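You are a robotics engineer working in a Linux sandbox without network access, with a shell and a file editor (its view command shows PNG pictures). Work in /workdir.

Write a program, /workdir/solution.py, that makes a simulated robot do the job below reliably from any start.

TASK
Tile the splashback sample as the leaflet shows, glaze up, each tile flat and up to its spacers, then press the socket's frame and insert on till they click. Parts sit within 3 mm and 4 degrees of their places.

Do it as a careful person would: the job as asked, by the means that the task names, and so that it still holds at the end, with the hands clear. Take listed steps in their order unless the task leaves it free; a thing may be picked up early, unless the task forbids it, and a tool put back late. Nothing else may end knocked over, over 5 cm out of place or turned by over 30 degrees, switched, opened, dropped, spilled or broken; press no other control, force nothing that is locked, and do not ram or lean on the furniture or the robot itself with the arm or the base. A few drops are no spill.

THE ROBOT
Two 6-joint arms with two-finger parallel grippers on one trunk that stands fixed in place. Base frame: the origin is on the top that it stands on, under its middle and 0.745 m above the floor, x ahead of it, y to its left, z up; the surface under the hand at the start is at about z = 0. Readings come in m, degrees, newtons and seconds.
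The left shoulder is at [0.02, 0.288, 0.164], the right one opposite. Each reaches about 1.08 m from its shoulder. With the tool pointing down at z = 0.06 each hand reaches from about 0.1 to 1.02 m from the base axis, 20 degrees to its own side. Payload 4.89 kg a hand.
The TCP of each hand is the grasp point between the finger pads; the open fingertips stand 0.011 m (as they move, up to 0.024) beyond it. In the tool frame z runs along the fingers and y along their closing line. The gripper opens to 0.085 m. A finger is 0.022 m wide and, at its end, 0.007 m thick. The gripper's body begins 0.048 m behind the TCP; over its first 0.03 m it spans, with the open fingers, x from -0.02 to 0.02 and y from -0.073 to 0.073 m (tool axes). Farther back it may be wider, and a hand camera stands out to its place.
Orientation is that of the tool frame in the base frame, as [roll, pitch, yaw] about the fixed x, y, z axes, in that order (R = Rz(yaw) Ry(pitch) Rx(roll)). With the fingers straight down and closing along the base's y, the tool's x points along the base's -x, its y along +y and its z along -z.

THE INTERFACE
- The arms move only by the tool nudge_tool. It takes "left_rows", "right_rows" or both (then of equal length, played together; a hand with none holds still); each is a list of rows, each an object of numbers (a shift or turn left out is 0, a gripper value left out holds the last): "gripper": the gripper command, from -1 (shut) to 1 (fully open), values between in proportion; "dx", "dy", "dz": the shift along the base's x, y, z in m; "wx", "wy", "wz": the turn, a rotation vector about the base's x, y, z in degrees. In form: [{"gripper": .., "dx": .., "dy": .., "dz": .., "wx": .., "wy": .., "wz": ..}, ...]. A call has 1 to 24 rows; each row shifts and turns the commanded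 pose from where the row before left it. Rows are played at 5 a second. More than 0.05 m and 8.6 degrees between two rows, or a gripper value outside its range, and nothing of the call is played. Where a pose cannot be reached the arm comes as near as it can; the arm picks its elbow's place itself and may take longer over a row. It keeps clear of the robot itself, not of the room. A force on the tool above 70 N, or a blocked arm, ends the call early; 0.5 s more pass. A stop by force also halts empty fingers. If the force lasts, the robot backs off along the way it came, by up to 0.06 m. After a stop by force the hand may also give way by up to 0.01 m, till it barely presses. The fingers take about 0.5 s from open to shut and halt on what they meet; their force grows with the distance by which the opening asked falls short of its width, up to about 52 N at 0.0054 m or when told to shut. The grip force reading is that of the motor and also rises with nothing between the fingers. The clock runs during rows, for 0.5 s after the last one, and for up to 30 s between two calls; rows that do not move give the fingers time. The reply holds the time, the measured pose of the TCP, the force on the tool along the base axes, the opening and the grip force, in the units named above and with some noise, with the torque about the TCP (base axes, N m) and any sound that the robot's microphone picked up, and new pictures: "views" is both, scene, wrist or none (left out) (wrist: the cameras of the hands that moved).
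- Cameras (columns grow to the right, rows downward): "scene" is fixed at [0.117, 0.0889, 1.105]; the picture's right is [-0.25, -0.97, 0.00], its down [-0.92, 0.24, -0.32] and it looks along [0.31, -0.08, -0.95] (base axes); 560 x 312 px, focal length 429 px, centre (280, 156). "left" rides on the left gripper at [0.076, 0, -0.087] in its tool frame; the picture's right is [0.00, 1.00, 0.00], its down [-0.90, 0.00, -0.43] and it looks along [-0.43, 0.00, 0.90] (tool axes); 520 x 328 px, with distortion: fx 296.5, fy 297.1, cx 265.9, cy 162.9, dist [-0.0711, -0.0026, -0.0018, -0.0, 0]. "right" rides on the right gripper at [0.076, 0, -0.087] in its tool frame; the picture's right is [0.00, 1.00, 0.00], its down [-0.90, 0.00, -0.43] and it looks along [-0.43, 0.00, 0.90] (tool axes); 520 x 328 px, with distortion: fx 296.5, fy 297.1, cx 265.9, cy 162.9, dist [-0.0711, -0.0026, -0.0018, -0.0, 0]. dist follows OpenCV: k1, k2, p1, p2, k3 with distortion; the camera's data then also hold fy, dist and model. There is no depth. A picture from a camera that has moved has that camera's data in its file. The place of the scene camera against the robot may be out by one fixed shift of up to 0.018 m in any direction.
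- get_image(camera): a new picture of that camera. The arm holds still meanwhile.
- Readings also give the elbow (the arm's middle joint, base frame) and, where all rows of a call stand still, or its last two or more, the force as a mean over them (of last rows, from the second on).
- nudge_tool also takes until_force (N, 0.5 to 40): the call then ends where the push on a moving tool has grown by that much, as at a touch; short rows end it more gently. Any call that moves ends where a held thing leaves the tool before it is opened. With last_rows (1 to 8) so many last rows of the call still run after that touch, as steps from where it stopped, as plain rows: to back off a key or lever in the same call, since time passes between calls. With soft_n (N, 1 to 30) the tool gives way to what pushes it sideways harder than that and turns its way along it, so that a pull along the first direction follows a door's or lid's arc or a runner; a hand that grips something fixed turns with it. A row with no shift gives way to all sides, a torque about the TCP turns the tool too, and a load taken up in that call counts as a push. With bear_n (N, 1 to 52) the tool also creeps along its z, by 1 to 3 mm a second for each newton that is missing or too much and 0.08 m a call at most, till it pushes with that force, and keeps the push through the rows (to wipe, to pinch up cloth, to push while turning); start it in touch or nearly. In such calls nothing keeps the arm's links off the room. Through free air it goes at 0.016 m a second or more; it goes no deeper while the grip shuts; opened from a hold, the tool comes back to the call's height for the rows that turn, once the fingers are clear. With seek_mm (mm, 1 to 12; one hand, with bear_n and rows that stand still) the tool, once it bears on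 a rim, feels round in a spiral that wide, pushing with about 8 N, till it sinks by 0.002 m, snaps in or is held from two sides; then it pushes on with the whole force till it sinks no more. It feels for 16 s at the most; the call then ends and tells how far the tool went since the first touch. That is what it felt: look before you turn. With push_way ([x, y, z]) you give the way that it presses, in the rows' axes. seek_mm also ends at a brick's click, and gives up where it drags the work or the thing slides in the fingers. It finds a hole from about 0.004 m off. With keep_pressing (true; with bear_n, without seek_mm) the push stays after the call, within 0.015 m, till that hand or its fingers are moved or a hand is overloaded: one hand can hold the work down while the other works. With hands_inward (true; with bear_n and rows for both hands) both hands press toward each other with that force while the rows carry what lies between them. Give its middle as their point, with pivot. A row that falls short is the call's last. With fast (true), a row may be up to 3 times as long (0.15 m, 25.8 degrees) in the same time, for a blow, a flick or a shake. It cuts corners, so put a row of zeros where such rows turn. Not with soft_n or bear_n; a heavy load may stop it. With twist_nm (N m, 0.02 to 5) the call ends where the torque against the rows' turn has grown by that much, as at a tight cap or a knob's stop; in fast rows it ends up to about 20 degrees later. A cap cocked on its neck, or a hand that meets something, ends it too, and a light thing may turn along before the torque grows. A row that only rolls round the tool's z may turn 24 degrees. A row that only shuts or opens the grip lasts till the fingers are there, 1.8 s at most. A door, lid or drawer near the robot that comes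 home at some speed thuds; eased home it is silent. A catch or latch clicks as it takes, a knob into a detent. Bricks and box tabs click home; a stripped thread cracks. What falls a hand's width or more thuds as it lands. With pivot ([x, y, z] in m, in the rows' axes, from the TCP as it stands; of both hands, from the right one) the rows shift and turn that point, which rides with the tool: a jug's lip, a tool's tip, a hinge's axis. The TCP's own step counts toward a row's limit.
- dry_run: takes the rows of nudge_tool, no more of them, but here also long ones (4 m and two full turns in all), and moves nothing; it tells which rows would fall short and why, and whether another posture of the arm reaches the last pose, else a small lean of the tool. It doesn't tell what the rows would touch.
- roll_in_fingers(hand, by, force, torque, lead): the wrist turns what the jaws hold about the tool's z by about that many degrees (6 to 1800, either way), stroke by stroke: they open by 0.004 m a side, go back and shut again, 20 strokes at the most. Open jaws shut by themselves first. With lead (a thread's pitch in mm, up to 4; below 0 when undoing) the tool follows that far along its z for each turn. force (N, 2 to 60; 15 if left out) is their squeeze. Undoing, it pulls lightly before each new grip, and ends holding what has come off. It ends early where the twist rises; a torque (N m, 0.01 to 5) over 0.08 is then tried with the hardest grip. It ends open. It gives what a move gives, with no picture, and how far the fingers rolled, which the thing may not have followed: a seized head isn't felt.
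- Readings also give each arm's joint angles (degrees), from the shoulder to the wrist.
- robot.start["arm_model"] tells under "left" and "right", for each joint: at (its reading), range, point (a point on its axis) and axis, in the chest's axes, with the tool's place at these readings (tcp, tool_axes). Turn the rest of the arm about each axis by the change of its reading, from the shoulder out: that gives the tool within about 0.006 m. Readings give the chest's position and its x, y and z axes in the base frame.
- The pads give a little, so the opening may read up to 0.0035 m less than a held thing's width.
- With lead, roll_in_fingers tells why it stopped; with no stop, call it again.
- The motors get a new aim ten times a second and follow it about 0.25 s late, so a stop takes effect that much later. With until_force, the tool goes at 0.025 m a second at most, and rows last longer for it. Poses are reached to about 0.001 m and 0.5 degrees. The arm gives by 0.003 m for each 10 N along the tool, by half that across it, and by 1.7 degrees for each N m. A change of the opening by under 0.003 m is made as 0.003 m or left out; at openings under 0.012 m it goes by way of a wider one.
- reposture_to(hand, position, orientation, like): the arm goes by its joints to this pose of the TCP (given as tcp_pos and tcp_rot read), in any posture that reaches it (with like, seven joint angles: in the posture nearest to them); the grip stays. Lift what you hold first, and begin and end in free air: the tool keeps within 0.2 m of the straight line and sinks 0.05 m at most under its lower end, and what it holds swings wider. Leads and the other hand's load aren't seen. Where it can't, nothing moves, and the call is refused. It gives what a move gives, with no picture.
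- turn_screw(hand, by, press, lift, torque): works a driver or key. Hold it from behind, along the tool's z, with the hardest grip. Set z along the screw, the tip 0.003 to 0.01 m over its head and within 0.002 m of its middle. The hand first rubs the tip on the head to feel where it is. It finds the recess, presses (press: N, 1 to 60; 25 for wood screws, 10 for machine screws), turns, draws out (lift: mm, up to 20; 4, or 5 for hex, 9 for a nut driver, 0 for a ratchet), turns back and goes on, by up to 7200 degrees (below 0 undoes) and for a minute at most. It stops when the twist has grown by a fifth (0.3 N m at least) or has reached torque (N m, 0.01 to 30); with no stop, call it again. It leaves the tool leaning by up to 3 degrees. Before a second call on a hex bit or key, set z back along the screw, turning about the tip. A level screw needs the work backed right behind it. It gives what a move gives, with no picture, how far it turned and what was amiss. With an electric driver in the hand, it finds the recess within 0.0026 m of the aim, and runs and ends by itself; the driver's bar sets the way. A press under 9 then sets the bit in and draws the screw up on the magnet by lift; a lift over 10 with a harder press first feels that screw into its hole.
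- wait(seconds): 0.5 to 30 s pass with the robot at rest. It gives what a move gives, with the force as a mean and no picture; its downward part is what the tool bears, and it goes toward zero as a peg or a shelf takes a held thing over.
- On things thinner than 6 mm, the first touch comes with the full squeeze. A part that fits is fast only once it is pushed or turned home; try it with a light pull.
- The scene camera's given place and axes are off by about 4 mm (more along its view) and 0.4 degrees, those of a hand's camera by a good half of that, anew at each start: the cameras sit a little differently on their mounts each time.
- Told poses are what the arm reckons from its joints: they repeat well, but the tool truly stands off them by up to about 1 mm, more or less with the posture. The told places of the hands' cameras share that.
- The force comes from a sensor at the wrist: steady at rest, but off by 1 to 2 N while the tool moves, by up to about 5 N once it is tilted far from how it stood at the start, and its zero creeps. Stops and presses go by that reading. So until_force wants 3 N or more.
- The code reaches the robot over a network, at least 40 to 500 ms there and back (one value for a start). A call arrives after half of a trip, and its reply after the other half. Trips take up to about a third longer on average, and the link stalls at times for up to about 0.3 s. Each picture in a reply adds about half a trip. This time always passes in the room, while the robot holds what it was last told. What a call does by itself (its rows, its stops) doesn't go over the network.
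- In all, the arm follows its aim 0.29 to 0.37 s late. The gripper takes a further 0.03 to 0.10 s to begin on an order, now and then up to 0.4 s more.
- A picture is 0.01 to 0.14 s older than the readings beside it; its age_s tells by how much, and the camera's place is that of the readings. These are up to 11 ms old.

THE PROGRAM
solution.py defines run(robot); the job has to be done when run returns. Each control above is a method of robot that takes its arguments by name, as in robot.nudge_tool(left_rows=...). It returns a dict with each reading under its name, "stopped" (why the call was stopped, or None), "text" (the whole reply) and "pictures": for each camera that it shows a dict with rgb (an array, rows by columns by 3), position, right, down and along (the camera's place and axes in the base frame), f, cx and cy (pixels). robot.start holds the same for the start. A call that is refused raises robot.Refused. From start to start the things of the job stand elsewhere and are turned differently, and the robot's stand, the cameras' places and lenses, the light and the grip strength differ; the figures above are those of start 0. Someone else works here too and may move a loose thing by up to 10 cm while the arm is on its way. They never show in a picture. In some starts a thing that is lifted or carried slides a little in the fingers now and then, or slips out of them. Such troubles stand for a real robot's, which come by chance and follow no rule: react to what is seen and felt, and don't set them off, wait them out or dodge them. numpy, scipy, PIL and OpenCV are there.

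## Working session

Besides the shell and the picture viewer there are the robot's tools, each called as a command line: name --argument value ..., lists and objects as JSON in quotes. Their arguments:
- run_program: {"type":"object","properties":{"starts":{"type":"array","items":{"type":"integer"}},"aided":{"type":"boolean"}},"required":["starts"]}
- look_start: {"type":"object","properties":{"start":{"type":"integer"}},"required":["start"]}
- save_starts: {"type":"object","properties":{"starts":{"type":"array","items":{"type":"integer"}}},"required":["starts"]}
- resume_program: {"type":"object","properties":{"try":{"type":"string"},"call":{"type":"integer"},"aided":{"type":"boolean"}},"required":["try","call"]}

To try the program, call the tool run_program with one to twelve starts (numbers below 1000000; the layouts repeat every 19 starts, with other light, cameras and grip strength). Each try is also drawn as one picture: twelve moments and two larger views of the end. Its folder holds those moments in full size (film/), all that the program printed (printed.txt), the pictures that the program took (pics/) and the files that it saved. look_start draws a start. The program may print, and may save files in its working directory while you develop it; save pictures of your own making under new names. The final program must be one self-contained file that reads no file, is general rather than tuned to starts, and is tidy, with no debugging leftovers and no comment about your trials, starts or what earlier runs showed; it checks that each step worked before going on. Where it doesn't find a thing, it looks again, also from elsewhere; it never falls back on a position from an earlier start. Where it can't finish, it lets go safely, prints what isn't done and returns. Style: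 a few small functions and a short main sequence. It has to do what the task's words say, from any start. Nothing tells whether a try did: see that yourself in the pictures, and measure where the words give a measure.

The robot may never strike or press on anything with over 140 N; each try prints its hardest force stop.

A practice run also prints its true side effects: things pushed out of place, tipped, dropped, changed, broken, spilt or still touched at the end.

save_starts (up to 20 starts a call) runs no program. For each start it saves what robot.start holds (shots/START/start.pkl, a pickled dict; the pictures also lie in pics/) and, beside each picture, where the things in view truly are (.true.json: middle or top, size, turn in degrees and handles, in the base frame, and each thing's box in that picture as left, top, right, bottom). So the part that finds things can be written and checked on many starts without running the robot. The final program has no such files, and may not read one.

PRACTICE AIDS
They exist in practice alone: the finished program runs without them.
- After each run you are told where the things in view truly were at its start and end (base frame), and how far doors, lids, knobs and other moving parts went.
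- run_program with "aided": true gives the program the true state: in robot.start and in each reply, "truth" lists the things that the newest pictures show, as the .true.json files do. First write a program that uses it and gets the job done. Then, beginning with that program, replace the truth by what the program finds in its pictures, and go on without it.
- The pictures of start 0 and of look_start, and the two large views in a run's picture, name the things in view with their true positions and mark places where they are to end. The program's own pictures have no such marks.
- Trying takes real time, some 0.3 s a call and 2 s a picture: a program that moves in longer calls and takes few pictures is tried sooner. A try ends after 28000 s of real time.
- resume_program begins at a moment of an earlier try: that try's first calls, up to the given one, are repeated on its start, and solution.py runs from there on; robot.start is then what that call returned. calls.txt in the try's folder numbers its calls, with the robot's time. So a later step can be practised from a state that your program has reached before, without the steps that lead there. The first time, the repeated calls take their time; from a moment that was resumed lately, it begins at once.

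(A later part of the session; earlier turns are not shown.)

View /workdir/v/a.png

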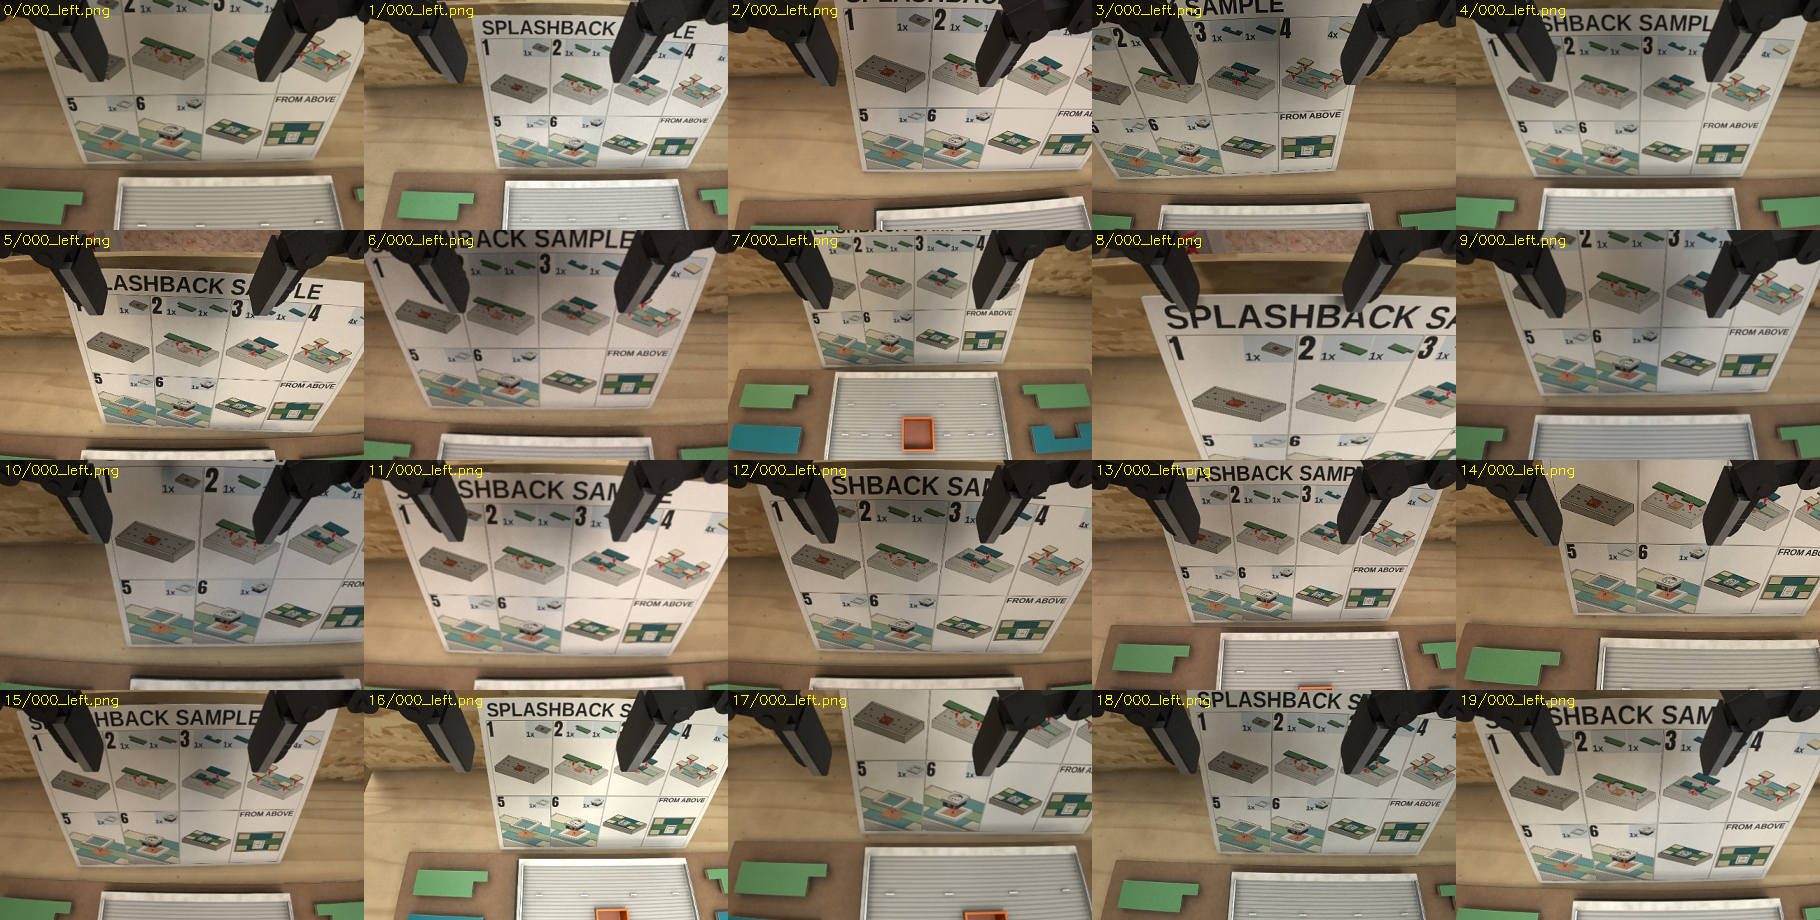

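```bash
cd /workdir; cat > lib0.py <<'EOF'
import numpy as np, pickle
from scipy.spatial.transform import Rotation as Rot
def down(yaw=0., tilt=0.):
    return Rot.from_euler('z', yaw, degrees=True)*Rot.from_euler('y', -tilt, degrees=True)*Rot.from_euler('xyz',[180,0,180],degrees=True)
def G(w): return float(np.clip(w/0.0425-1,-1,1))
def tip(w): 
    s=0.6508-(0.085-w)/2/0.05715
    return 0.011+0.05715*(np.sqrt(1-s*s)-0.7593)
class Arm:
    def __init__(s, robot, side):
        s.robot=robot; s.side=side; s.r=robot.start
        if side+'_tcp_pos' not in s.r: s.r=robot.wait(seconds=0.5)
        s.sync()
    def meas(s): return np.array(s.r[s.side+'_tcp_pos']), Rot.from_euler('xyz', s.r[s.side+'_tcp_rot'], degrees=True)
    def sync(s): s.p,s.R=s.meas()
    def get(s,k): return np.array(s.r[s.side+'_'+k])
    def show(s,tag=''):
        print(tag, s.side[0], *[f"{k[:5]}={s.r[s.side+'_'+k]}" for k in ('tcp_pos','tcp_rot','force','moment','finger_gap','grasp_force')], s.r['stopped'] or '', {k:v for k,v in s.r.items() if not k.startswith(('left_','right_','chest')) and 'allow' not in k and k not in('time','text','pictures','stopped','truth','arm_model')} or '')
    def rows(s, rows, **kw):
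        s.r=s.robot.nudge_tool(**{s.side+'_rows':rows}, **kw); return s.r
    def move(s,p=None,R=None,g=None,step=0.04,hold=0,**kw):
        p=s.p if p is None else np.array(p,float); R=s.R if R is None else R
        d=p-s.p; w=(R*s.R.inv()).as_rotvec(degrees=True)
        n=max(1,int(np.ceil(max(np.linalg.norm(d)/step,np.linalg.norm(w)/8))))
        row=dict(zip(('dx','dy','dz','wx','wy','wz'),map(float,np.r_[d,w]/n)))
        if g is not None: row['gripper']=float(g)
        rows=[row]*n+[{'dx':0.}]*hold
        for i in range(0,len(rows),24):
            s.rows(rows[i:i+24],**kw)
            if s.r['stopped'] or 'out of reach' in s.r['text']:
                s.sync(); return False
        s.p=p; s.R=R
        return True
    def fine(s,p,R,n=2,**kw):
        s.move(p,R,**kw); s.show(' fine0')
        for i in range(n):
            q,Q=s.meas()
            s.move(s.p+np.array(p)-q,R*Q.inv()*s.R); s.show(' fine')
    def by(s,d,**kw): return s.move(s.p+np.array(d),**kw)
    def grip(s,g):
        s.rows([{'gripper':float(g)},{'dx':0.}])
    def pic(s,name=None):
        r=s.robot.get_image(camera=s.side)
        if name:
            for t in r.get('truth',[]):
                if name in t['name']: print('   TRUE',t['name'],t['centre'],t['yaw'],t['tilt'],t['foot_top_z'])
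        return r
EOF
cat lib0.py > solution.py; cat >> solution.py <<'EOF'
def run(robot):
    L=Arm(robot,'left'); R=Arm(robot,'right')
    D=down(-90)
    L.move([0.35,0.2,0.25],D)
    L.move([0.285,0.225,0.05],D)
    for w in (0.085,0.07,0.056,0.05,0.03,0.012,0):
        L.grip(G(w)); L.move([0.285,0.225,0.009+tip(w)+0.004],D); L.show('pre')
        L.by([0,0,-0.008],step=0.0005,until_force=3); L.show(f'touch {w} {0.009+tip(w):.4f}')
        if w==0.085: print(L.r['text'])
        L.by([0,0,0.015]); L.show('up')
    L.grip(G(0.07))
    L.move([0.475,0.365,0.10],D); L.pic()
    L.fine([0.475,0.365,0.0175+tip(0.05)],D)
    L.grip(-1); L.show('grip'); L.pic('left corner')
    L.by([0,0,0.07]); L.pic('left corner')
    L.fine([0.428,0.06+0.0765,0.075+tip(0.05)],D); L.pic('left corner')
    L.fine([0.428,0.06+0.0765,0.064+tip(0.05)],D); L.pic('left corner')
    L.by([0,0,-0.012],step=0.001,until_force=5); L.show('down'); L.pic('left corner')
    L.grip(G(0.058)); L.show('open')
    L.by([0,0,0.04]); L.pic('left corner')
    L.move([0.39,0.365,0.12],D,g=G(0.07))
    L.fine([0.39,0.365,0.0175+tip(0.05)],D)
    L.grip(-1); L.show('grip')
    L.by([0,0,0.07]); L.pic('whole')
    L.move([0.428+0.053+0.011,0.06,0.11],D)
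    L.fine([0.428+0.053+0.011,0.06,0.066+tip(0.05)],D); L.pic('whole')
    L.by([0,0,-0.012],step=0.001,until_force=4); L.show('down'); L.pic('whole')
    L.grip(G(0.055)); L.show('open')
    L.by([0,0,0.03]); L.pic('whole')
    L.grip(-1)
    L.move([0.428+0.053+0.011+0.025+0.013,0.06,0.11],D)
    L.fine([0.428+0.053+0.011+0.025+0.013,0.06,0.058+tip(0)],D,n=1); L.pic('whole')
    for i in range(10):
        L.by([-0.002,0,0],step=0.001,hold=3); L.show('push')
        if L.get('force')[0]>12: break
    L.by([0.005,0,0]); L.by([0,0,0.04]); L.grip(1); L.move([0.428,0.08,0.16]); L.pic('')
    L.pic('l')
EOF
```

```text
(no output)
```

run_program --starts '[0]' --aided true

```text
start 0: the program ran to its end; ended at 115 s after 90 calls; force stops 2, the hardest at 123 N; side effects: none; picture: runs/004_start0/film.png
truly, at the start (base frame, m): sample wall block middle [0.428, 0.06, 0.04], turned -90.0 degrees; left corner cut tile middle [0.475, 0.365, 0.02], turned -90.0 degrees; right corner cut tile middle [0.475, -0.245, 0.02], turned -90.0 degrees; whole tile middle [0.39, 0.365, 0.02], turned -90.0 degrees; notched tile middle [0.39, -0.245, 0.02], turned -90.0 degrees; half tile middle [0.305, 0.42, 0.02], turned -90.0 degrees; half tile middle [0.305, 0.31, 0.02], turned -90.0 degrees; half tile middle [0.305, -0.19, 0.02], turned -90.0 degrees; half tile middle [0.305, -0.3, 0.02], turned -90.0 degrees; socket frame middle [0.256, 0.134, 0.014], turned -80.0 degrees; socket insert middle [0.211, -0.074, 0.019], turned -92.0 degrees; splashback leaflet middle [0.649, 0.097, 0.133], turned -89.0 degrees; tiling kit board middle [0.385, 0.06, 0.016], turned -90.0 degrees
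truly, at the end (base frame, m): sample wall block middle [0.434, 0.062, 0.04], turned -92.0 degrees; left corner cut tile middle [0.427, 0.138, 0.068], turned -93.0 degrees; right corner cut tile middle [0.476, -0.245, 0.02], turned -90.0 degrees; whole tile middle [0.487, 0.061, 0.06], turned -92.0 degrees; notched tile middle [0.391, -0.244, 0.02], turned -90.0 degrees; half tile middle [0.307, 0.421, 0.02], turned -90.0 degrees; half tile middle [0.307, 0.311, 0.02], turned -90.0 degrees; half tile middle [0.306, -0.189, 0.02], turned -90.0 degrees; half tile middle [0.305, -0.299, 0.02], turned -90.0 degrees; socket frame middle [0.258, 0.135, 0.014], turned -81.0 degrees; socket insert middle [0.211, -0.074, 0.019], turned -91.0 degrees; tiling kit board middle [0.387, 0.061, 0.016], turned -90.0 degrees; splashback leaflet middle [0.649, 0.097, 0.133], turned -89.0 degrees
momen=[-0.07, 0.05, -0.01] finge=0.0 grasp=36.7  {'stops so far': '2, the hardest at 123 N'}
   TRUE whole tile [0.492, 0.061, 0.06] -91.0 0 [0.056, 0.064]
push l tcp_p=[0.5278, 0.0604, 0.0825] tcp_r=[-180.0, 0.1, 90.3] force=[0.7, 0.5, 0.5] momen=[-0.06, 0.08, -0.01] finge=0.0 grasp=36.8  {'stops so far': '2, the hardest at 123 N'}
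push l tcp_p=[0.526, 0.06, 0.0824] tcp_r=[-180.0, 0.1, 90.3] force=[0.6, 0.4, 0.2] momen=[-0.05, 0.1, 0.0] finge=0.0 grasp=36.1  {'stops so far': '2, the hardest at 123 N'}
push l tcp_p=[0.5241, 0.0603, 0.0823] tcp_r=[-180.0, 0.1, 90.3] force=[0.1, 0.0, 0.2] momen=[0.02, 0.0, -0.01] finge=0.0 grasp=36.8  {'stops so far': '2, the hardest at 123 N'}
push l tcp_p=[0.5217, 0.0606, 0.0823] tcp_r=[-180.0, 0.1, 90.3] force=[0.4, 0.4, 0.8] momen=[-0.06, 0.02, -0.02] finge=0.0 grasp=36.5  {'stops so far': '2, the hardest at 123 N'}
push l tcp_p=[0.5192, 0.0599, 0.0823] tcp_r=[-180.0, 0.0, 90.3] force=[0.5, 0.8, 0.6] momen=[-0.1, -0.06, -0.02] finge=0.0 grasp=37.1  {'stops so far': '2, the hardest at 123 N'}
push l tcp_p=[0.5177, 0.0602, 0.0824] tcp_r=[-180.0, 0.1, 90.3] force=[1.0, 0.0, 1.0] momen=[-0.11, -0.16, -0.03] finge=0.0 grasp=37.2  {'stops so far': '2, the hardest at 123 N'}
push l tcp_p=[0.5172, 0.0602, 0.0828] tcp_r=[179.7, 0.0, 90.2] force=[5.6, 1.8, 0.5] momen=[-0.15, -0.26, -0.08] finge=0.0 grasp=36.6  {'stops so far': '2, the hardest at 123 N'}
push l tcp_p=[0.5167, 0.0604, 0.0842] tcp_r=[179.3, 0.1, 90.2] force=[12.0, -0.8, 1.1] momen=[-0.02, -0.28, -0.11] finge=0.0 grasp=36.7  {'stops so far': '2, the hardest at 123 N'}
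push l tcp_p=[0.5164, 0.0605, 0.0841] tcp_r=[179.1, 0.1, 90.2] force=[14.8, -1.6, 1.6] momen=[-0.02, -0.32, -0.12] finge=0.0 grasp=36.2  {'stops so far': '2, the hardest at 123 N'}
   TRUE sample wall block [0.434, 0.062, 0.04] -92.0 0 [0.011, 0.068]
   TRUE left corner cut tile [0.427, 0.138, 0.068] -93.0 6 [0.056, 0.081]
   TRUE right corner cut tile [0.476, -0.245, 0.02] -90.0 0 [0.016, 0.024]
   TRUE whole tile [0.487, 0.061, 0.06] -92.0 0 [0.056, 0.064]
   TRUE notched tile [0.391, -0.244, 0.02] -90.0 0 [0.016, 0.024]
   TRUE half tile [0.307, 0.421, 0.02] -90.0 0 [0.016, 0.024]
   TRUE half tile [0.307, 0.311, 0.02] -90.0 0 [0.016, 0.024]
   TRUE half tile [0.306, -0.189, 0.02] -90.0 0 [0.016, 0.024]
   TRUE half tile [0.305, -0.299, 0.02] -90.0 0 [0.016, 0.024]
   TRUE tiling kit board [0.387, 0.061, 0.016] -90.0 0 [0.0, 0.031]
   TRUE splashback leaflet [0.649, 0.097, 0.133] -89.0 0 [0.0, 0.265]
```

```bash
cd /workdir; R=$(ls -d runs/* | tail -1); cat $R/printed.txt | cut -c1-260; ls $R/pics | grep png | tr '\n' ' '
```

```text
pre l tcp_p=[0.298, 0.2228, 0.0593] tcp_r=[172.9, 0.4, 89.8] force=[-0.7, -1.4, 3.6] momen=[0.08, -0.22, -0.06] finge=0.086 grasp=2.0 stopped in row 1 (left hand): the force on the tool passed its limit at 84 N (the readings are from after the stop); the comma
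touch 0.085 0.0200 l tcp_p=[0.2984, 0.2228, 0.0597] tcp_r=[173.5, 0.4, 89.8] force=[-0.8, -1.0, 3.7] momen=[0.02, -0.14, -0.05] finge=0.086 grasp=1.0 stopped in row 3 (left hand): the force on the tool changed by as much as was asked; the commanded pose now li
time: 8.7
left_tcp_pos: [0.2984, 0.2228, 0.0597]
left_tcp_rot: [173.5, 0.4, 89.8]
left_force: [-0.8, -1.0, 3.7]
left_moment: [0.02, -0.14, -0.05]
left_finger_gap: 0.086
left_grasp_force: 1.0
left_joint angles: [15.1, -15.6, 0.0, 152.1, 142.8, 91.3, -75.2]
left_elbow: [-0.052, 0.4429, 0.5731]
right_tcp_pos: [0.5544, -0.3673, 0.3137]
right_tcp_rot: [-179.8, 0.1, -179.9]
right_force: [-0.1, 0.0, 0.0]
right_moment: [-0.01, -0.02, 0.01]
right_finger_gap: 0.0853
right_grasp_force: 0.1
right_joint angles: [-9.5, -1.7, 0.0, 96.6, 95.0, 90.2, -9.6]
right_elbow: [0.0488, -0.4109, 0.5888]
left joints allow a turn about the tool's z of: [100.0, -250.0]
chest position: [-0.0, 0.0, 0.164]
chest axes: [[1.0, 0.0, 0.0], [0.0, 1.0, 0.0], [0.0, 0.0, 1.0]]
stops so far: 1, the hardest at 84 N
stopped in row 3 (left hand): the force on the tool changed by as much as was asked; the commanded pose now lies on the row's line, as far along as the tool got
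up l tcp_p=[0.2989, 0.2226, 0.0745] tcp_r=[174.0, 0.2, 89.8] force=[-0.7, -0.3, 0.4] momen=[0.07, -0.11, -0.02] finge=0.0853 grasp=0.1  {'stops so far': '1, the hardest at 84 N'}
pre l tcp_p=[0.2844, 0.2246, 0.0348] tcp_r=[179.3, 0.1, 89.9] force=[-5.7, 0.4, -2.3] momen=[0.0, 0.0, 0.02] finge=0.0788 grasp=0.1 stopped in row 2 (left hand): the force on the tool passed its limit at 123 N (the readings are from after the stop); the comman
touch 0.07 0.0254 l tcp_p=[0.2874, 0.2247, 0.0386] tcp_r=[179.0, 0.1, 89.9] force=[-5.0, 0.6, 2.5] momen=[0.03, -0.24, 0.0] finge=0.0792 grasp=0.0 stopped in row 1 (left hand): the force on the tool changed by as much as was asked; the commanded pose now lies 
up l tcp_p=[0.288, 0.224, 0.0518] tcp_r=[179.5, 0.1, 89.8] force=[-3.3, -0.9, -1.7] momen=[0.15, 0.0, -0.05] finge=0.0788 grasp=0.1  {'stops so far': '2, the hardest at 123 N'}
pre l tcp_p=[0.2862, 0.2243, 0.0332] tcp_r=[179.9, -0.1, 89.8] force=[-0.1, -0.1, 0.0] momen=[0.01, -0.05, 0.01] finge=0.056 grasp=0.0  {'stops so far': '2, the hardest at 123 N'}
touch 0.056 0.0291 l tcp_p=[0.287, 0.2242, 0.0317] tcp_r=[179.9, -0.1, 89.8] force=[-0.3, -0.4, 0.4] momen=[0.06, -0.05, 0.0] finge=0.056 grasp=0.1 stopped in row 6 (left hand): the force on the tool changed by as much as was asked; the commanded pose now lies
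up l tcp_p=[0.2869, 0.2241, 0.0463] tcp_r=[179.9, 0.0, 89.8] force=[-0.3, 0.2, -0.4] momen=[-0.03, -0.06, -0.03] finge=0.056 grasp=0.1  {'stops so far': '2, the hardest at 123 N'}
pre l tcp_p=[0.2845, 0.2248, 0.0342] tcp_r=[179.9, 0.0, 90.3] force=[0.1, -1.3, -0.3] momen=[0.19, -0.01, 0.01] finge=0.05 grasp=0.0  {'stops so far': '2, the hardest at 123 N'}
touch 0.05 0.0303 l tcp_p=[0.2846, 0.2249, 0.0298] tcp_r=[179.9, 0.0, 90.3] force=[-0.3, -0.4, 1.0] momen=[0.06, -0.05, -0.02] finge=0.05 grasp=0.4 stopped in row 12 (left hand): the force on the tool changed by as much as was asked; the commanded pose now lie
up l tcp_p=[0.2845, 0.2249, 0.0452] tcp_r=[179.8, 0.0, 90.3] force=[0.2, 0.1, -1.0] momen=[-0.01, 0.0, -0.04] finge=0.05 grasp=0.0  {'stops so far': '2, the hardest at 123 N'}
pre l tcp_p=[0.2851, 0.2255, 0.037] tcp_r=[-179.7, -0.2, 89.8] force=[0.6, -0.6, 0.4] momen=[0.09, 0.04, -0.02] finge=0.03 grasp=0.1  {'stops so far': '2, the hardest at 123 N'}
touch 0.03 0.0329 l tcp_p=[0.2859, 0.2256, 0.0327] tcp_r=[-179.7, -0.2, 89.8] force=[0.1, 0.1, 0.0] momen=[-0.03, 0.01, -0.01] finge=0.03 grasp=0.1 stopped in row 11 (left hand): the force on the tool changed by as much as was asked; the commanded pose now lie
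up l tcp_p=[0.2852, 0.2257, 0.0472] tcp_r=[-179.7, -0.2, 89.8] force=[0.2, -0.7, -0.1] momen=[0.11, 0.0, -0.03] finge=0.03 grasp=0.1  {'stops so far': '2, the hardest at 123 N'}
pre l tcp_p=[0.2841, 0.2246, 0.0375] tcp_r=[180.0, 0.4, 89.8] force=[-0.1, -0.1, -0.1] momen=[-0.01, -0.03, 0.0] finge=0.012 grasp=0.0  {'stops so far': '2, the hardest at 123 N'}
touch 0.012 0.0338 l tcp_p=[0.2842, 0.2248, 0.0333] tcp_r=[180.0, 0.4, 89.8] force=[-0.1, -0.4, 0.9] momen=[0.05, 0.0, 0.0] finge=0.012 grasp=0.5 stopped in row 11 (left hand): the force on the tool changed by as much as was asked; the commanded pose now lies 
up l tcp_p=[0.2839, 0.2247, 0.0483] tcp_r=[180.0, 0.5, 89.8] force=[0.2, 0.8, 0.7] momen=[-0.13, -0.02, -0.02] finge=0.012 grasp=0.1  {'stops so far': '2, the hardest at 123 N'}
pre l tcp_p=[0.2851, 0.2246, 0.0378] tcp_r=[179.9, 0.0, 90.3] force=[-0.2, -0.5, -0.1] momen=[0.05, -0.05, -0.01] finge=0.0 grasp=40.4  {'stops so far': '2, the hardest at 123 N'}
touch 0 0.0335 l tcp_p=[0.2852, 0.2244, 0.0327] tcp_r=[179.9, 0.0, 90.3] force=[0.2, 0.6, 1.2] momen=[-0.06, 0.04, 0.01] finge=0.0 grasp=40.7 stopped in row 12 (left hand): the force on the tool changed by as much as was asked; the commanded pose now lies on t
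up l tcp_p=[0.2847, 0.2243, 0.0476] tcp_r=[179.8, 0.0, 90.3] force=[-0.4, -0.1, 0.1] momen=[0.02, -0.09, -0.03] finge=0.0 grasp=41.2  {'stops so far': '2, the hardest at 123 N'}
 fine0 l tcp_p=[0.4748, 0.3654, 0.0386] tcp_r=[179.9, 0.0, 90.3] force=[0.4, 0.1, 0.2] momen=[0.01, 0.04, 0.01] finge=0.07 grasp=0.1  {'stops so far': '2, the hardest at 123 N'}
 fine l tcp_p=[0.4748, 0.3655, 0.0396] tcp_r=[179.9, 0.0, 89.8] force=[0.2, 0.0, 0.8] momen=[0.01, 0.01, 0.0] finge=0.0704 grasp=0.0  {'stops so far': '2, the hardest at 123 N'}
 fine l tcp_p=[0.4751, 0.3655, 0.0385] tcp_r=[179.9, 0.0, 89.8] force=[-0.1, -0.1, 0.7] momen=[0.04, -0.03, 0.01] finge=0.07 grasp=0.0  {'stops so far': '2, the hardest at 123 N'}
grip l tcp_p=[0.4753, 0.365, 0.039] tcp_r=[-179.9, -0.1, 89.8] force=[0.3, 0.3, -0.5] momen=[-0.03, 0.0, 0.02] finge=0.05 grasp=51.2  {'stops so far': '2, the hardest at 123 N'}
   TRUE left corner cut tile [0.475, 0.366, 0.02] -90.0 0 [0.016, 0.024]
   TRUE left corner cut tile [0.475, 0.366, 0.09] -90.0 0 [0.085, 0.094]
 fine0 l tcp_p=[0.4277, 0.1372, 0.0961] tcp_r=[-179.9, -0.1, 89.8] force=[-0.4, -0.4, -1.6] momen=[0.05, -0.06, -0.02] finge=0.05 grasp=51.0  {'stops so far': '2, the hardest at 123 N'}
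 fine l tcp_p=[0.4286, 0.1359, 0.0965] tcp_r=[-179.9, -0.1, 90.3] force=[0.3, 0.2, 0.0] momen=[-0.04, 0.03, -0.02] finge=0.05 grasp=50.9  {'stops so far': '2, the hardest at 123 N'}
 fine l tcp_p=[0.4273, 0.1372, 0.0964] tcp_r=[179.7, 0.1, 89.9] force=[0.4, -0.7, -0.3] momen=[0.11, 0.04, -0.01] finge=0.05 grasp=51.5  {'stops so far': '2, the hardest at 123 N'}
   TRUE left corner cut tile [0.427, 0.138, 0.078] -90.0 0 [0.073, 0.082]
 fine0 l tcp_p=[0.4278, 0.1373, 0.0894] tcp_r=[179.6, 0.7, 89.8] force=[-1.5, 1.3, 8.0] momen=[-0.31, -0.07, -0.06] finge=0.05 grasp=51.3  {'stops so far': '2, the hardest at 123 N'}
 fine l tcp_p=[0.4282, 0.1369, 0.087] tcp_r=[-179.9, 0.4, 90.0] force=[-4.5, 3.6, 13.1] momen=[-0.43, -0.01, -0.19] finge=0.05 grasp=51.6  {'stops so far': '2, the hardest at 123 N'}
 fine l tcp_p=[0.4285, 0.1365, 0.0869] tcp_r=[-179.9, -0.6, 89.8] force=[-5.2, 5.4, 18.6] momen=[-0.28, 0.08, -0.09] finge=0.05 grasp=51.5  {'stops so far': '2, the hardest at 123 N'}
   TRUE left corner cut tile [0.429, 0.138, 0.068] -90.0 4 [0.059, 0.078]
down l tcp_p=[0.4288, 0.1364, 0.0871] tcp_r=[-179.8, -1.0, 89.9] force=[-0.8, -0.3, 2.5] momen=[-0.12, -0.08, -0.03] finge=0.05 grasp=51.2 stopped in row 4 (left hand): the force on the tool changed by as much as was asked; the commanded pose now lies on the r
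   TRUE left corner cut tile [0.429, 0.138, 0.069] -90.0 4 [0.059, 0.078]
open l tcp_p=[0.4278, 0.1357, 0.0867] tcp_r=[-180.0, -1.3, 90.4] force=[0.8, 0.2, 0.5] momen=[0.01, 0.1, 0.01] finge=0.058 grasp=0.0  {'stops so far': '2, the hardest at 123 N'}
   TRUE left corner cut tile [0.429, 0.138, 0.068] -90.0 6 [0.056, 0.081]
 fine0 l tcp_p=[0.3888, 0.3647, 0.038] tcp_r=[-179.9, -0.3, 90.3] force=[0.0, -0.1, 0.5] momen=[0.01, -0.02, 0.01] finge=0.07 grasp=0.1  {'stops so far': '2, the hardest at 123 N'}
 fine l tcp_p=[0.3903, 0.3651, 0.0392] tcp_r=[-179.8, 0.2, 89.8] force=[-0.1, -0.5, 0.8] momen=[0.06, -0.06, 0.0] finge=0.07 grasp=0.0  {'stops so far': '2, the hardest at 123 N'}
 fine l tcp_p=[0.3899, 0.3649, 0.0391] tcp_r=[179.7, -0.1, 90.3] force=[-0.8, 0.3, 0.9] momen=[-0.06, -0.15, 0.01] finge=0.07 grasp=0.2  {'stops so far': '2, the hardest at 123 N'}
grip l tcp_p=[0.3899, 0.3649, 0.0392] tcp_r=[179.8, -0.1, 90.2] force=[-0.6, -0.5, 4.2] momen=[0.28, 0.0, 0.02] finge=0.05 grasp=51.5  {'stops so far': '2, the hardest at 123 N'}
   TRUE whole tile [0.39, 0.366, 0.089] -90.0 1 [0.085, 0.094]
 fine0 l tcp_p=[0.4908, 0.0595, 0.0868] tcp_r=[-180.0, -0.2, 90.3] force=[0.0, 0.2, -0.1] momen=[-0.03, -0.03, 0.0] finge=0.05 grasp=51.4  {'stops so far': '2, the hardest at 123 N'}
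 fine l tcp_p=[0.4918, 0.0602, 0.0875] tcp_r=[-180.0, -0.2, 90.3] force=[0.0, -0.4, -0.3] momen=[0.06, -0.03, 0.01] finge=0.05 grasp=51.7  {'stops so far': '2, the hardest at 123 N'}
 fine l tcp_p=[0.4918, 0.0603, 0.087] tcp_r=[-179.9, 0.3, 89.8] force=[-0.5, -0.6, -0.6] momen=[0.07, -0.09, 0.0] finge=0.05 grasp=51.3  {'stops so far': '2, the hardest at 123 N'}
   TRUE whole tile [0.492, 0.061, 0.068] -91.0 1 [0.063, 0.073]
down l tcp_p=[0.4916, 0.0602, 0.079] tcp_r=[-179.6, -0.1, 89.8] force=[0.0, -0.2, 1.0] momen=[0.16, 0.01, -0.03] finge=0.05 grasp=51.1 stopped in row 11 (left hand): the force on the tool changed by as much as was asked; the commanded pose now lies on the row'
   TRUE whole tile [0.492, 0.061, 0.06] -91.0 0 [0.056, 0.064]
open l tcp_p=[0.4915, 0.0602, 0.0791] tcp_r=[179.9, 0.1, 89.8] force=[0.3, 0.3, 0.6] momen=[-0.07, 0.01, -0.01] finge=0.0552 grasp=0.1  {'stops so far': '2, the hardest at 123 N'}
   TRUE whole tile [0.492, 0.061, 0.06] -91.0 0 [0.056, 0.064]
 fine0 l tcp_p=[0.5305, 0.0596, 0.0826] tcp_r=[179.6, 0.2, 89.8] force=[0.6, -0.1, 0.3] momen=[0.02, 0.04, 0.01] finge=0.0 grasp=36.6  {'stops so far': '2, the hardest at 123 N'}
 fine l tcp_p=[0.5296, 0.0607, 0.0827] tcp_r=[-179.9, 0.1, 90.3] force=[0.5, 0.5, 0.4] momen=[-0.07, 0.05, -0.01] finge=0.0 grasp=36.7  {'stops so far': '2, the hardest at 123 N'}
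   TRUE whole tile [0.492, 0.061, 0.06] -91.0 0 [0.056, 0.064]
push l tcp_p=[0.5278, 0.0604, 0.0825] tcp_r=[-180.0, 0.1, 90.3] force=[0.7, 0.5, 0.5] momen=[-0.06, 0.08, -0.01] finge=0.0 grasp=36.8  {'stops so far': '2, the hardest at 123 N'}
push l tcp_p=[0.526, 0.06, 0.0824] tcp_r=[-180.0, 0.1, 90.3] force=[0.6, 0.4, 0.2] momen=[-0.05, 0.1, 0.0] finge=0.0 grasp=36.1  {'stops so far': '2, the hardest at 123 N'}
push l tcp_p=[0.5241, 0.0603, 0.0823] tcp_r=[-180.0, 0.1, 90.3] force=[0.1, 0.0, 0.2] momen=[0.02, 0.0, -0.01] finge=0.0 grasp=36.8  {'stops so far': '2, the hardest at 123 N'}
push l tcp_p=[0.5217, 0.0606, 0.0823] tcp_r=[-180.0, 0.1, 90.3] force=[0.4, 0.4, 0.8] momen=[-0.06, 0.02, -0.02] finge=0.0 grasp=36.5  {'stops so far': '2, the hardest at 123 N'}
push l tcp_p=[0.5192, 0.0599, 0.0823] tcp_r=[-180.0, 0.0, 90.3] force=[0.5, 0.8, 0.6] momen=[-0.1, -0.06, -0.02] finge=0.0 grasp=37.1  {'stops so far': '2, the hardest at 123 N'}
push l tcp_p=[0.5177, 0.0602, 0.0824] tcp_r=[-180.0, 0.1, 90.3] force=[1.0, 0.0, 1.0] momen=[-0.11, -0.16, -0.03] finge=0.0 grasp=37.2  {'stops so far': '2, the hardest at 123 N'}
push l tcp_p=[0.5172, 0.0602, 0.0828] tcp_r=[179.7, 0.0, 90.2] force=[5.6, 1.8, 0.5] momen=[-0.15, -0.26, -0.08] finge=0.0 grasp=36.6  {'stops so far': '2, the hardest at 123 N'}
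push l tcp_p=[0.5167, 0.0604, 0.0842] tcp_r=[179.3, 0.1, 90.2] force=[12.0, -0.8, 1.1] momen=[-0.02, -0.28, -0.11] finge=0.0 grasp=36.7  {'stops so far': '2, the hardest at 123 N'}
push l tcp_p=[0.5164, 0.0605, 0.0841] tcp_r=[179.1, 0.1, 90.2] force=[14.8, -1.6, 1.6] momen=[-0.02, -0.32, -0.12] finge=0.0 grasp=36.2  {'stops so far': '2, the hardest at 123 N'}
   TRUE sample wall block [0.434, 0.062, 0.04] -92.0 0 [0.011, 0.068]
   TRUE left corner cut tile [0.427, 0.138, 0.068] -93.0 6 [0.056, 0.081]
   TRUE right corner cut tile [0.476, -0.245, 0.02] -90.0 0 [0.016, 0.024]
   TRUE whole tile [0.487, 0.061, 0.06] -92.0 0 [0.056, 0.064]
   TRUE notched tile [0.391, -0.244, 0.02] -90.0 0 [0.016, 0.024]
   TRUE half tile [0.307, 0.421, 0.02] -90.0 0 [0.016, 0.024]
   TRUE half tile [0.307, 0.311, 0.02] -90.0 0 [0.016, 0.024]
   TRUE half tile [0.306, -0.189, 0.02] -90.0 0 [0.016, 0.024]
   TRUE half tile [0.305, -0.299, 0.02] -90.0 0 [0.016, 0.024]
   TRUE tiling kit board [0.387, 0.061, 0.016] -90.0 0 [0.0, 0.031]
   TRUE splashback leaflet [0.649, 0.097, 0.133] -89.0 0 [0.0, 0.265]
000_left.png 000_right.png 000_scene.png 041_left.png 047_left.png 050_left.png 054_left.png 059_left.png 061_left.png 065_left.png 073_left.png 079_left.png 082_left.png 085_left.png 091_left.png 109_left.png 110_left.png 
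```

```bash
cd /workdir; sed -i "s/s.r\['stopped'\] or ''/(s.r['stopped'] or '')[:90]/; s/'allow' not in k/'allow' not in k and 'so far' not in k/" lib0.py; cat lib0.py > solution.py; cat >> solution.py <<'EOF'
def run(robot):
    L=Arm(robot,'left')
    D=down(-90)
    P=np.array([0.428,0.136,0.13])
    L.move(P,D)
    def e(tag):
        q,Q=L.meas()
        print(tag,'cmd',np.round((L.p-P)*1e3,2),np.round((L.R*D.inv()).as_rotvec(degrees=True),2),'got',np.round((q-P)*1e3,1),np.round((Q*D.inv()).as_rotvec(degrees=True),1),L.r['left_joint angles'])
    e('0')
    for i in range(3):
        L.by([0,0,0]); e('hold')
    for d in [0.3]*5+[-0.3]*5:
        L.by([d*1e-3,0,0]); e('x')
    for d in [0.3]*4+[-0.3]*4:
        L.by([0,d*1e-3,0]); e('y')
    for d in [0.15]*6+[-0.15]*6:
        L.move(R=Rot.from_euler('z',d,degrees=True)*L.R); e('wz')
    for d in [-3]*4+[3]*4:
        L.by([0,0,d*1e-3]); e('z')
    L.r=robot.wait(seconds=3); e('wait')
EOF
```

```text
(no output)
```

run_program --starts '[0]' --aided true

```text
start 0: the program ran to its end; ended at 47 s after 43 calls; force stops 0; side effects: none; picture: runs/005_start0/film.png
truly, at the start (base frame, m): sample wall block middle [0.428, 0.06, 0.04], turned -90.0 degrees; left corner cut tile middle [0.475, 0.365, 0.02], turned -90.0 degrees; right corner cut tile middle [0.475, -0.245, 0.02], turned -90.0 degrees; whole tile middle [0.39, 0.365, 0.02], turned -90.0 degrees; notched tile middle [0.39, -0.245, 0.02], turned -90.0 degrees; half tile middle [0.305, 0.42, 0.02], turned -90.0 degrees; half tile middle [0.305, 0.31, 0.02], turned -90.0 degrees; half tile middle [0.305, -0.19, 0.02], turned -90.0 degrees; half tile middle [0.305, -0.3, 0.02], turned -90.0 degrees; socket frame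 middle [0.256, 0.134, 0.014], turned -80.0 degrees; socket insert middle [0.211, -0.074, 0.019], turned -92.0 degrees; splashback leaflet middle [0.649, 0.097, 0.133], turned -89.0 degrees; tiling kit board middle [0.385, 0.06, 0.016], turned -90.0 degrees
truly, at the end (base frame, m): sample wall block middle [0.428, 0.06, 0.04], turned -90.0 degrees; left corner cut tile middle [0.475, 0.365, 0.02], turned -90.0 degrees; right corner cut tile middle [0.475, -0.245, 0.02], turned -90.0 degrees; whole tile middle [0.39, 0.365, 0.02], turned -90.0 degrees; notched tile middle [0.39, -0.245, 0.02], turned -90.0 degrees; half tile middle [0.305, 0.42, 0.02], turned -90.0 degrees; half tile middle [0.305, 0.31, 0.02], turned -90.0 degrees; half tile middle [0.305, -0.19, 0.02], turned -90.0 degrees; half tile middle [0.305, -0.3, 0.02], turned -90.0 degrees; socket frame middle [0.256, 0.134, 0.014], turned -80.0 degrees; socket insert middle [0.211, -0.074, 0.019], turned -92.0 degrees; tiling kit board middle [0.385, 0.06, 0.016], turned -90.0 degrees; splashback leaflet middle [0.649, 0.097, 0.133], turned -89.0 degrees
.1, -69.2]
y cmd [0. 0. 0.] [0. 0. 0.] got [0.8 0.2 0.1] [ 0.1  0.1 -0.1] [20.9, 2.6, 0.0, 120.9, 123.3, 90.1, -69.2]
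wz cmd [0. 0. 0.] [0.   0.   0.15] got [0.8 0.2 0.1] [ 0.1  0.1 -0.1] [20.9, 2.6, 0.0, 120.9, 123.3, 90.1, -69.2]
wz cmd [0. 0. 0.] [0.  0.  0.3] got [0.8 0.2 0.1] [0.1 0.1 0.4] [20.9, 2.6, 0.0, 120.9, 123.3, 90.1, -68.8]
wz cmd [0. 0. 0.] [0.   0.   0.45] got [0.8 0.2 0.1] [0.1 0.1 0.4] [20.9, 2.6, 0.0, 120.9, 123.3, 90.1, -68.7]
wz cmd [0. 0. 0.] [0.  0.  0.6] got [0.8 0.2 0.1] [0.1 0.1 0.4] [20.9, 2.6, 0.0, 120.9, 123.3, 90.1, -68.7]
wz cmd [0. 0. 0.] [0.   0.   0.75] got [0.8 0.2 0.1] [0.1 0.1 0.4] [20.9, 2.6, 0.0, 120.9, 123.3, 90.1, -68.7]
wz cmd [0. 0. 0.] [0.  0.  0.9] got [0.8 0.2 0. ] [0.1 0.1 0.9] [20.9, 2.6, 0.0, 120.9, 123.3, 90.1, -68.2]
wz cmd [0. 0. 0.] [ 0.   -0.    0.75] got [0.8 0.2 0.1] [0.1 0.1 0.9] [20.9, 2.6, 0.0, 120.9, 123.3, 90.1, -68.2]
wz cmd [0. 0. 0.] [ 0.  -0.   0.6] got [0.8 0.2 0. ] [0.1 0.1 0.4] [20.9, 2.6, 0.0, 120.9, 123.3, 90.1, -68.8]
wz cmd [0. 0. 0.] [-0.   -0.    0.45] got [0.8 0.2 0. ] [0.1 0.1 0.4] [20.9, 2.6, 0.0, 120.9, 123.3, 90.1, -68.7]
wz cmd [0. 0. 0.] [ 0.  -0.   0.3] got [0.8 0.2 0. ] [0.1 0.1 0.4] [20.9, 2.6, 0.0, 120.9, 123.3, 90.1, -68.7]
wz cmd [0. 0. 0.] [ 0.   -0.    0.15] got [0.8 0.2 0. ] [0.1 0.1 0.4] [20.9, 2.6, 0.0, 120.9, 123.3, 90.1, -68.7]
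wz cmd [0. 0. 0.] [ 0. -0.  0.] got [0.8 0.2 0. ] [ 0.1  0.1 -0.1] [20.9, 2.6, 0.0, 120.9, 123.3, 90.1, -69.2]
z cmd [ 0.  0. -3.] [ 0. -0.  0.] got [ 0.8  0.2 -3.1] [ 0.1  0.1 -0.1] [20.9, 2.9, 0.0, 121.1, 123.9, 90.1, -69.2]
z cmd [ 0.  0. -6.] [ 0. -0.  0.] got [ 0.8  0.1 -6.4] [ 0.1  0.2 -0.1] [20.9, 3.2, 0.0, 121.4, 124.4, 90.1, -69.2]
z cmd [ 0.  0. -9.] [ 0. -0.  0.] got [ 0.7  0.1 -9.4] [ 0.1  0.1 -0.1] [20.9, 3.5, 0.0, 121.6, 124.9, 90.1, -69.2]
z cmd [  0.   0. -12.] [ 0. -0.  0.] got [  0.8   0.2 -12.6] [ 0.1  0.1 -0.1] [20.9, 3.7, 0.0, 121.9, 125.4, 90.1, -69.2]
z cmd [ 0.  0. -9.] [ 0. -0.  0.] got [ 0.7  0.  -9.3] [ 0.1  0.1 -0.1] [20.9, 3.5, 0.0, 121.6, 124.9, 90.1, -69.2]
z cmd [ 0.  0. -6.] [ 0. -0.  0.] got [ 0.7  0.  -6.6] [ 0.1  0.1 -0.1] [20.9, 3.2, 0.0, 121.4, 124.4, 90.1, -69.2]
z cmd [ 0.  0. -3.] [ 0. -0.  0.] got [ 0.5  0.1 -3.3] [ 0.1  0.1 -0.1] [20.9, 2.9, 0.0, 121.1, 123.9, 90.1, -69.2]
z cmd [0. 0. 0.] [ 0. -0.  0.] got [ 0.8  0.1 -0.4] [ 0.1  0.1 -0.1] [20.9, 2.6, 0.0, 120.9, 123.4, 90.1, -69.2]
wait cmd [0. 0. 0.] [ 0. -0.  0.] got [ 0.8  0.1 -0.4] [ 0.1  0.1 -0.1] [20.9, 2.6, 0.0, 120.9, 123.4, 90.1, -69.2]
```

```bash
cd /workdir; R=$(ls -d runs/* | tail -1); cat $R/printed.txt | tr -s ' ' | cut -c1-200
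```

```text
0 cmd [0. 0. 0.] [0. 0. 0.] got [ 0.8 0.1 -0.1] [ 0.1 0.1 -0.2] [20.9, 2.6, 0.0, 120.9, 123.4, 90.1, -69.3]
hold cmd [0. 0. 0.] [0. 0. 0.] got [ 0.7 0.1 -0.3] [ 0.1 0.1 -0.1] [20.9, 2.6, 0.0, 120.9, 123.3, 90.1, -69.2]
hold cmd [0. 0. 0.] [0. 0. 0.] got [ 0.7 0.1 -0.2] [ 0.1 0.1 -0.1] [20.9, 2.6, 0.0, 120.9, 123.3, 90.1, -69.2]
hold cmd [0. 0. 0.] [0. 0. 0.] got [ 0.7 0.1 -0.2] [ 0.1 0.1 -0.1] [20.9, 2.6, 0.0, 120.9, 123.3, 90.1, -69.2]
x cmd [0.3 0. 0. ] [0. 0. 0.] got [ 0.7 0.1 -0.2] [ 0.1 0.1 -0.1] [20.9, 2.6, 0.0, 120.9, 123.3, 90.1, -69.2]
x cmd [0.6 0. 0. ] [0. 0. 0.] got [ 0.7 0.1 -0.2] [ 0.1 0.1 -0.1] [20.9, 2.6, 0.0, 120.9, 123.3, 90.1, -69.2]
x cmd [0.9 0. 0. ] [0. 0. 0.] got [ 1.7 -0.1 -0.1] [ 0.1 0.1 -0.1] [20.9, 2.8, 0.0, 120.7, 123.3, 90.1, -69.3]
x cmd [1.2 0. 0. ] [0. 0. 0.] got [ 1.7 -0.2 -0.1] [ 0.1 0.1 -0.1] [20.9, 2.8, 0.0, 120.7, 123.3, 90.1, -69.3]
x cmd [1.5 0. 0. ] [0. 0. 0.] got [ 1.7 -0.2 -0.1] [ 0.1 0.1 -0.1] [20.9, 2.8, 0.0, 120.7, 123.3, 90.1, -69.3]
x cmd [1.2 0. 0. ] [0. 0. 0.] got [ 1.7 -0.2 -0.1] [ 0.1 0.1 -0.1] [20.9, 2.8, 0.0, 120.7, 123.3, 90.1, -69.3]
x cmd [0.9 0. 0. ] [0. 0. 0.] got [ 1.7 -0.2 -0.1] [ 0.1 0.1 -0.1] [20.9, 2.8, 0.0, 120.7, 123.3, 90.1, -69.3]
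x cmd [0.6 0. 0. ] [0. 0. 0.] got [ 1.7 -0.2 -0.1] [ 0.1 0.1 -0.1] [20.9, 2.8, 0.0, 120.7, 123.3, 90.1, -69.3]
x cmd [0.3 0. 0. ] [0. 0. 0.] got [ 0.7 0.2 -0.2] [ 0.1 0.1 -0.1] [20.9, 2.6, 0.0, 120.9, 123.3, 90.1, -69.2]
x cmd [0. 0. 0.] [0. 0. 0.] got [ 0.8 0.2 -0.2] [ 0.1 0.1 -0.1] [20.9, 2.6, 0.0, 120.9, 123.3, 90.1, -69.2]
y cmd [0. 0.3 0. ] [0. 0. 0.] got [ 0.8 0.2 -0.2] [ 0.1 0.1 -0.1] [20.9, 2.6, 0.0, 120.9, 123.3, 90.1, -69.2]
y cmd [0. 0.6 0. ] [0. 0. 0.] got [ 0.8 0.2 -0.2] [ 0.1 0.1 -0.1] [20.9, 2.6, 0.0, 120.9, 123.3, 90.1, -69.2]
y cmd [0. 0.9 0. ] [0. 0. 0.] got [ 0.8 0.2 -0.2] [ 0.1 0.1 -0.1] [20.9, 2.6, 0.0, 120.9, 123.3, 90.1, -69.2]
y cmd [0. 1.2 0. ] [0. 0. 0.] got [1.1 1.2 0. ] [ 0.1 0.1 -0.1] [20.8, 2.6, 0.0, 120.9, 123.3, 90.1, -69.4]
y cmd [0. 0.9 0. ] [0. 0. 0.] got [1.1 1.3 0. ] [ 0.1 0.1 -0.1] [20.8, 2.6, 0.0, 120.9, 123.3, 90.1, -69.4]
y cmd [0. 0.6 0. ] [0. 0. 0.] got [0.8 0.2 0.1] [ 0.1 0.1 -0.1] [20.9, 2.6, 0.0, 120.9, 123.3, 90.1, -69.2]
y cmd [0. 0.3 0. ] [0. 0. 0.] got [0.8 0.2 0.1] [ 0.1 0.1 -0.1] [20.9, 2.6, 0.0, 120.9, 123.3, 90.1, -69.2]
y cmd [0. 0. 0.] [0. 0. 0.] got [0.8 0.2 0.1] [ 0.1 0.1 -0.1] [20.9, 2.6, 0.0, 120.9, 123.3, 90.1, -69.2]
wz cmd [0. 0. 0.] [0. 0. 0.15] got [0.8 0.2 0.1] [ 0.1 0.1 -0.1] [20.9, 2.6, 0.0, 120.9, 123.3, 90.1, -69.2]
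wz cmd [0. 0. 0.] [0. 0. 0.3] got [0.8 0.2 0.1] [0.1 0.1 0.4] [20.9, 2.6, 0.0, 120.9, 123.3, 90.1, -68.8]
wz cmd [0. 0. 0.] [0. 0. 0.45] got [0.8 0.2 0.1] [0.1 0.1 0.4] [20.9, 2.6, 0.0, 120.9, 123.3, 90.1, -68.7]
wz cmd [0. 0. 0.] [0. 0. 0.6] got [0.8 0.2 0.1] [0.1 0.1 0.4] [20.9, 2.6, 0.0, 120.9, 123.3, 90.1, -68.7]
wz cmd [0. 0. 0.] [0. 0. 0.75] got [0.8 0.2 0.1] [0.1 0.1 0.4] [20.9, 2.6, 0.0, 120.9, 123.3, 90.1, -68.7]
wz cmd [0. 0. 0.] [0. 0. 0.9] got [0.8 0.2 0. ] [0.1 0.1 0.9] [20.9, 2.6, 0.0, 120.9, 123.3, 90.1, -68.2]
wz cmd [0. 0. 0.] [ 0. -0. 0.75] got [0.8 0.2 0.1] [0.1 0.1 0.9] [20.9, 2.6, 0.0, 120.9, 123.3, 90.1, -68.2]
wz cmd [0. 0. 0.] [ 0. -0. 0.6] got [0.8 0.2 0. ] [0.1 0.1 0.4] [20.9, 2.6, 0.0, 120.9, 123.3, 90.1, -68.8]
wz cmd [0. 0. 0.] [-0. -0. 0.45] got [0.8 0.2 0. ] [0.1 0.1 0.4] [20.9, 2.6, 0.0, 120.9, 123.3, 90.1, -68.7]
wz cmd [0. 0. 0.] [ 0. -0. 0.3] got [0.8 0.2 0. ] [0.1 0.1 0.4] [20.9, 2.6, 0.0, 120.9, 123.3, 90.1, -68.7]
wz cmd [0. 0. 0.] [ 0. -0. 0.15] got [0.8 0.2 0. ] [0.1 0.1 0.4] [20.9, 2.6, 0.0, 120.9, 123.3, 90.1, -68.7]
wz cmd [0. 0. 0.] [ 0. -0. 0.] got [0.8 0.2 0. ] [ 0.1 0.1 -0.1] [20.9, 2.6, 0.0, 120.9, 123.3, 90.1, -69.2]
z cmd [ 0. 0. -3.] [ 0. -0. 0.] got [ 0.8 0.2 -3.1] [ 0.1 0.1 -0.1] [20.9, 2.9, 0.0, 121.1, 123.9, 90.1, -69.2]
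z cmd [ 0. 0. -6.] [ 0. -0. 0.] got [ 0.8 0.1 -6.4] [ 0.1 0.2 -0.1] [20.9, 3.2, 0.0, 121.4, 124.4, 90.1, -69.2]
z cmd [ 0. 0. -9.] [ 0. -0. 0.] got [ 0.7 0.1 -9.4] [ 0.1 0.1 -0.1] [20.9, 3.5, 0.0, 121.6, 124.9, 90.1, -69.2]
z cmd [ 0. 0. -12.] [ 0. -0. 0.] got [ 0.8 0.2 -12.6] [ 0.1 0.1 -0.1] [20.9, 3.7, 0.0, 121.9, 125.4, 90.1, -69.2]
z cmd [ 0. 0. -9.] [ 0. -0. 0.] got [ 0.7 0. -9.3] [ 0.1 0.1 -0.1] [20.9, 3.5, 0.0, 121.6, 124.9, 90.1, -69.2]
z cmd [ 0. 0. -6.] [ 0. -0. 0.] got [ 0.7 0. -6.6] [ 0.1 0.1 -0.1] [20.9, 3.2, 0.0, 121.4, 124.4, 90.1, -69.2]
z cmd [ 0. 0. -3.] [ 0. -0. 0.] got [ 0.5 0.1 -3.3] [ 0.1 0.1 -0.1] [20.9, 2.9, 0.0, 121.1, 123.9, 90.1, -69.2]
z cmd [0. 0. 0.] [ 0. -0. 0.] got [ 0.8 0.1 -0.4] [ 0.1 0.1 -0.1] [20.9, 2.6, 0.0, 120.9, 123.4, 90.1, -69.2]
wait cmd [0. 0. 0.] [ 0. -0. 0.] got [ 0.8 0.1 -0.4] [ 0.1 0.1 -0.1] [20.9, 2.6, 0.0, 120.9, 123.4, 90.1, -69.2]
```

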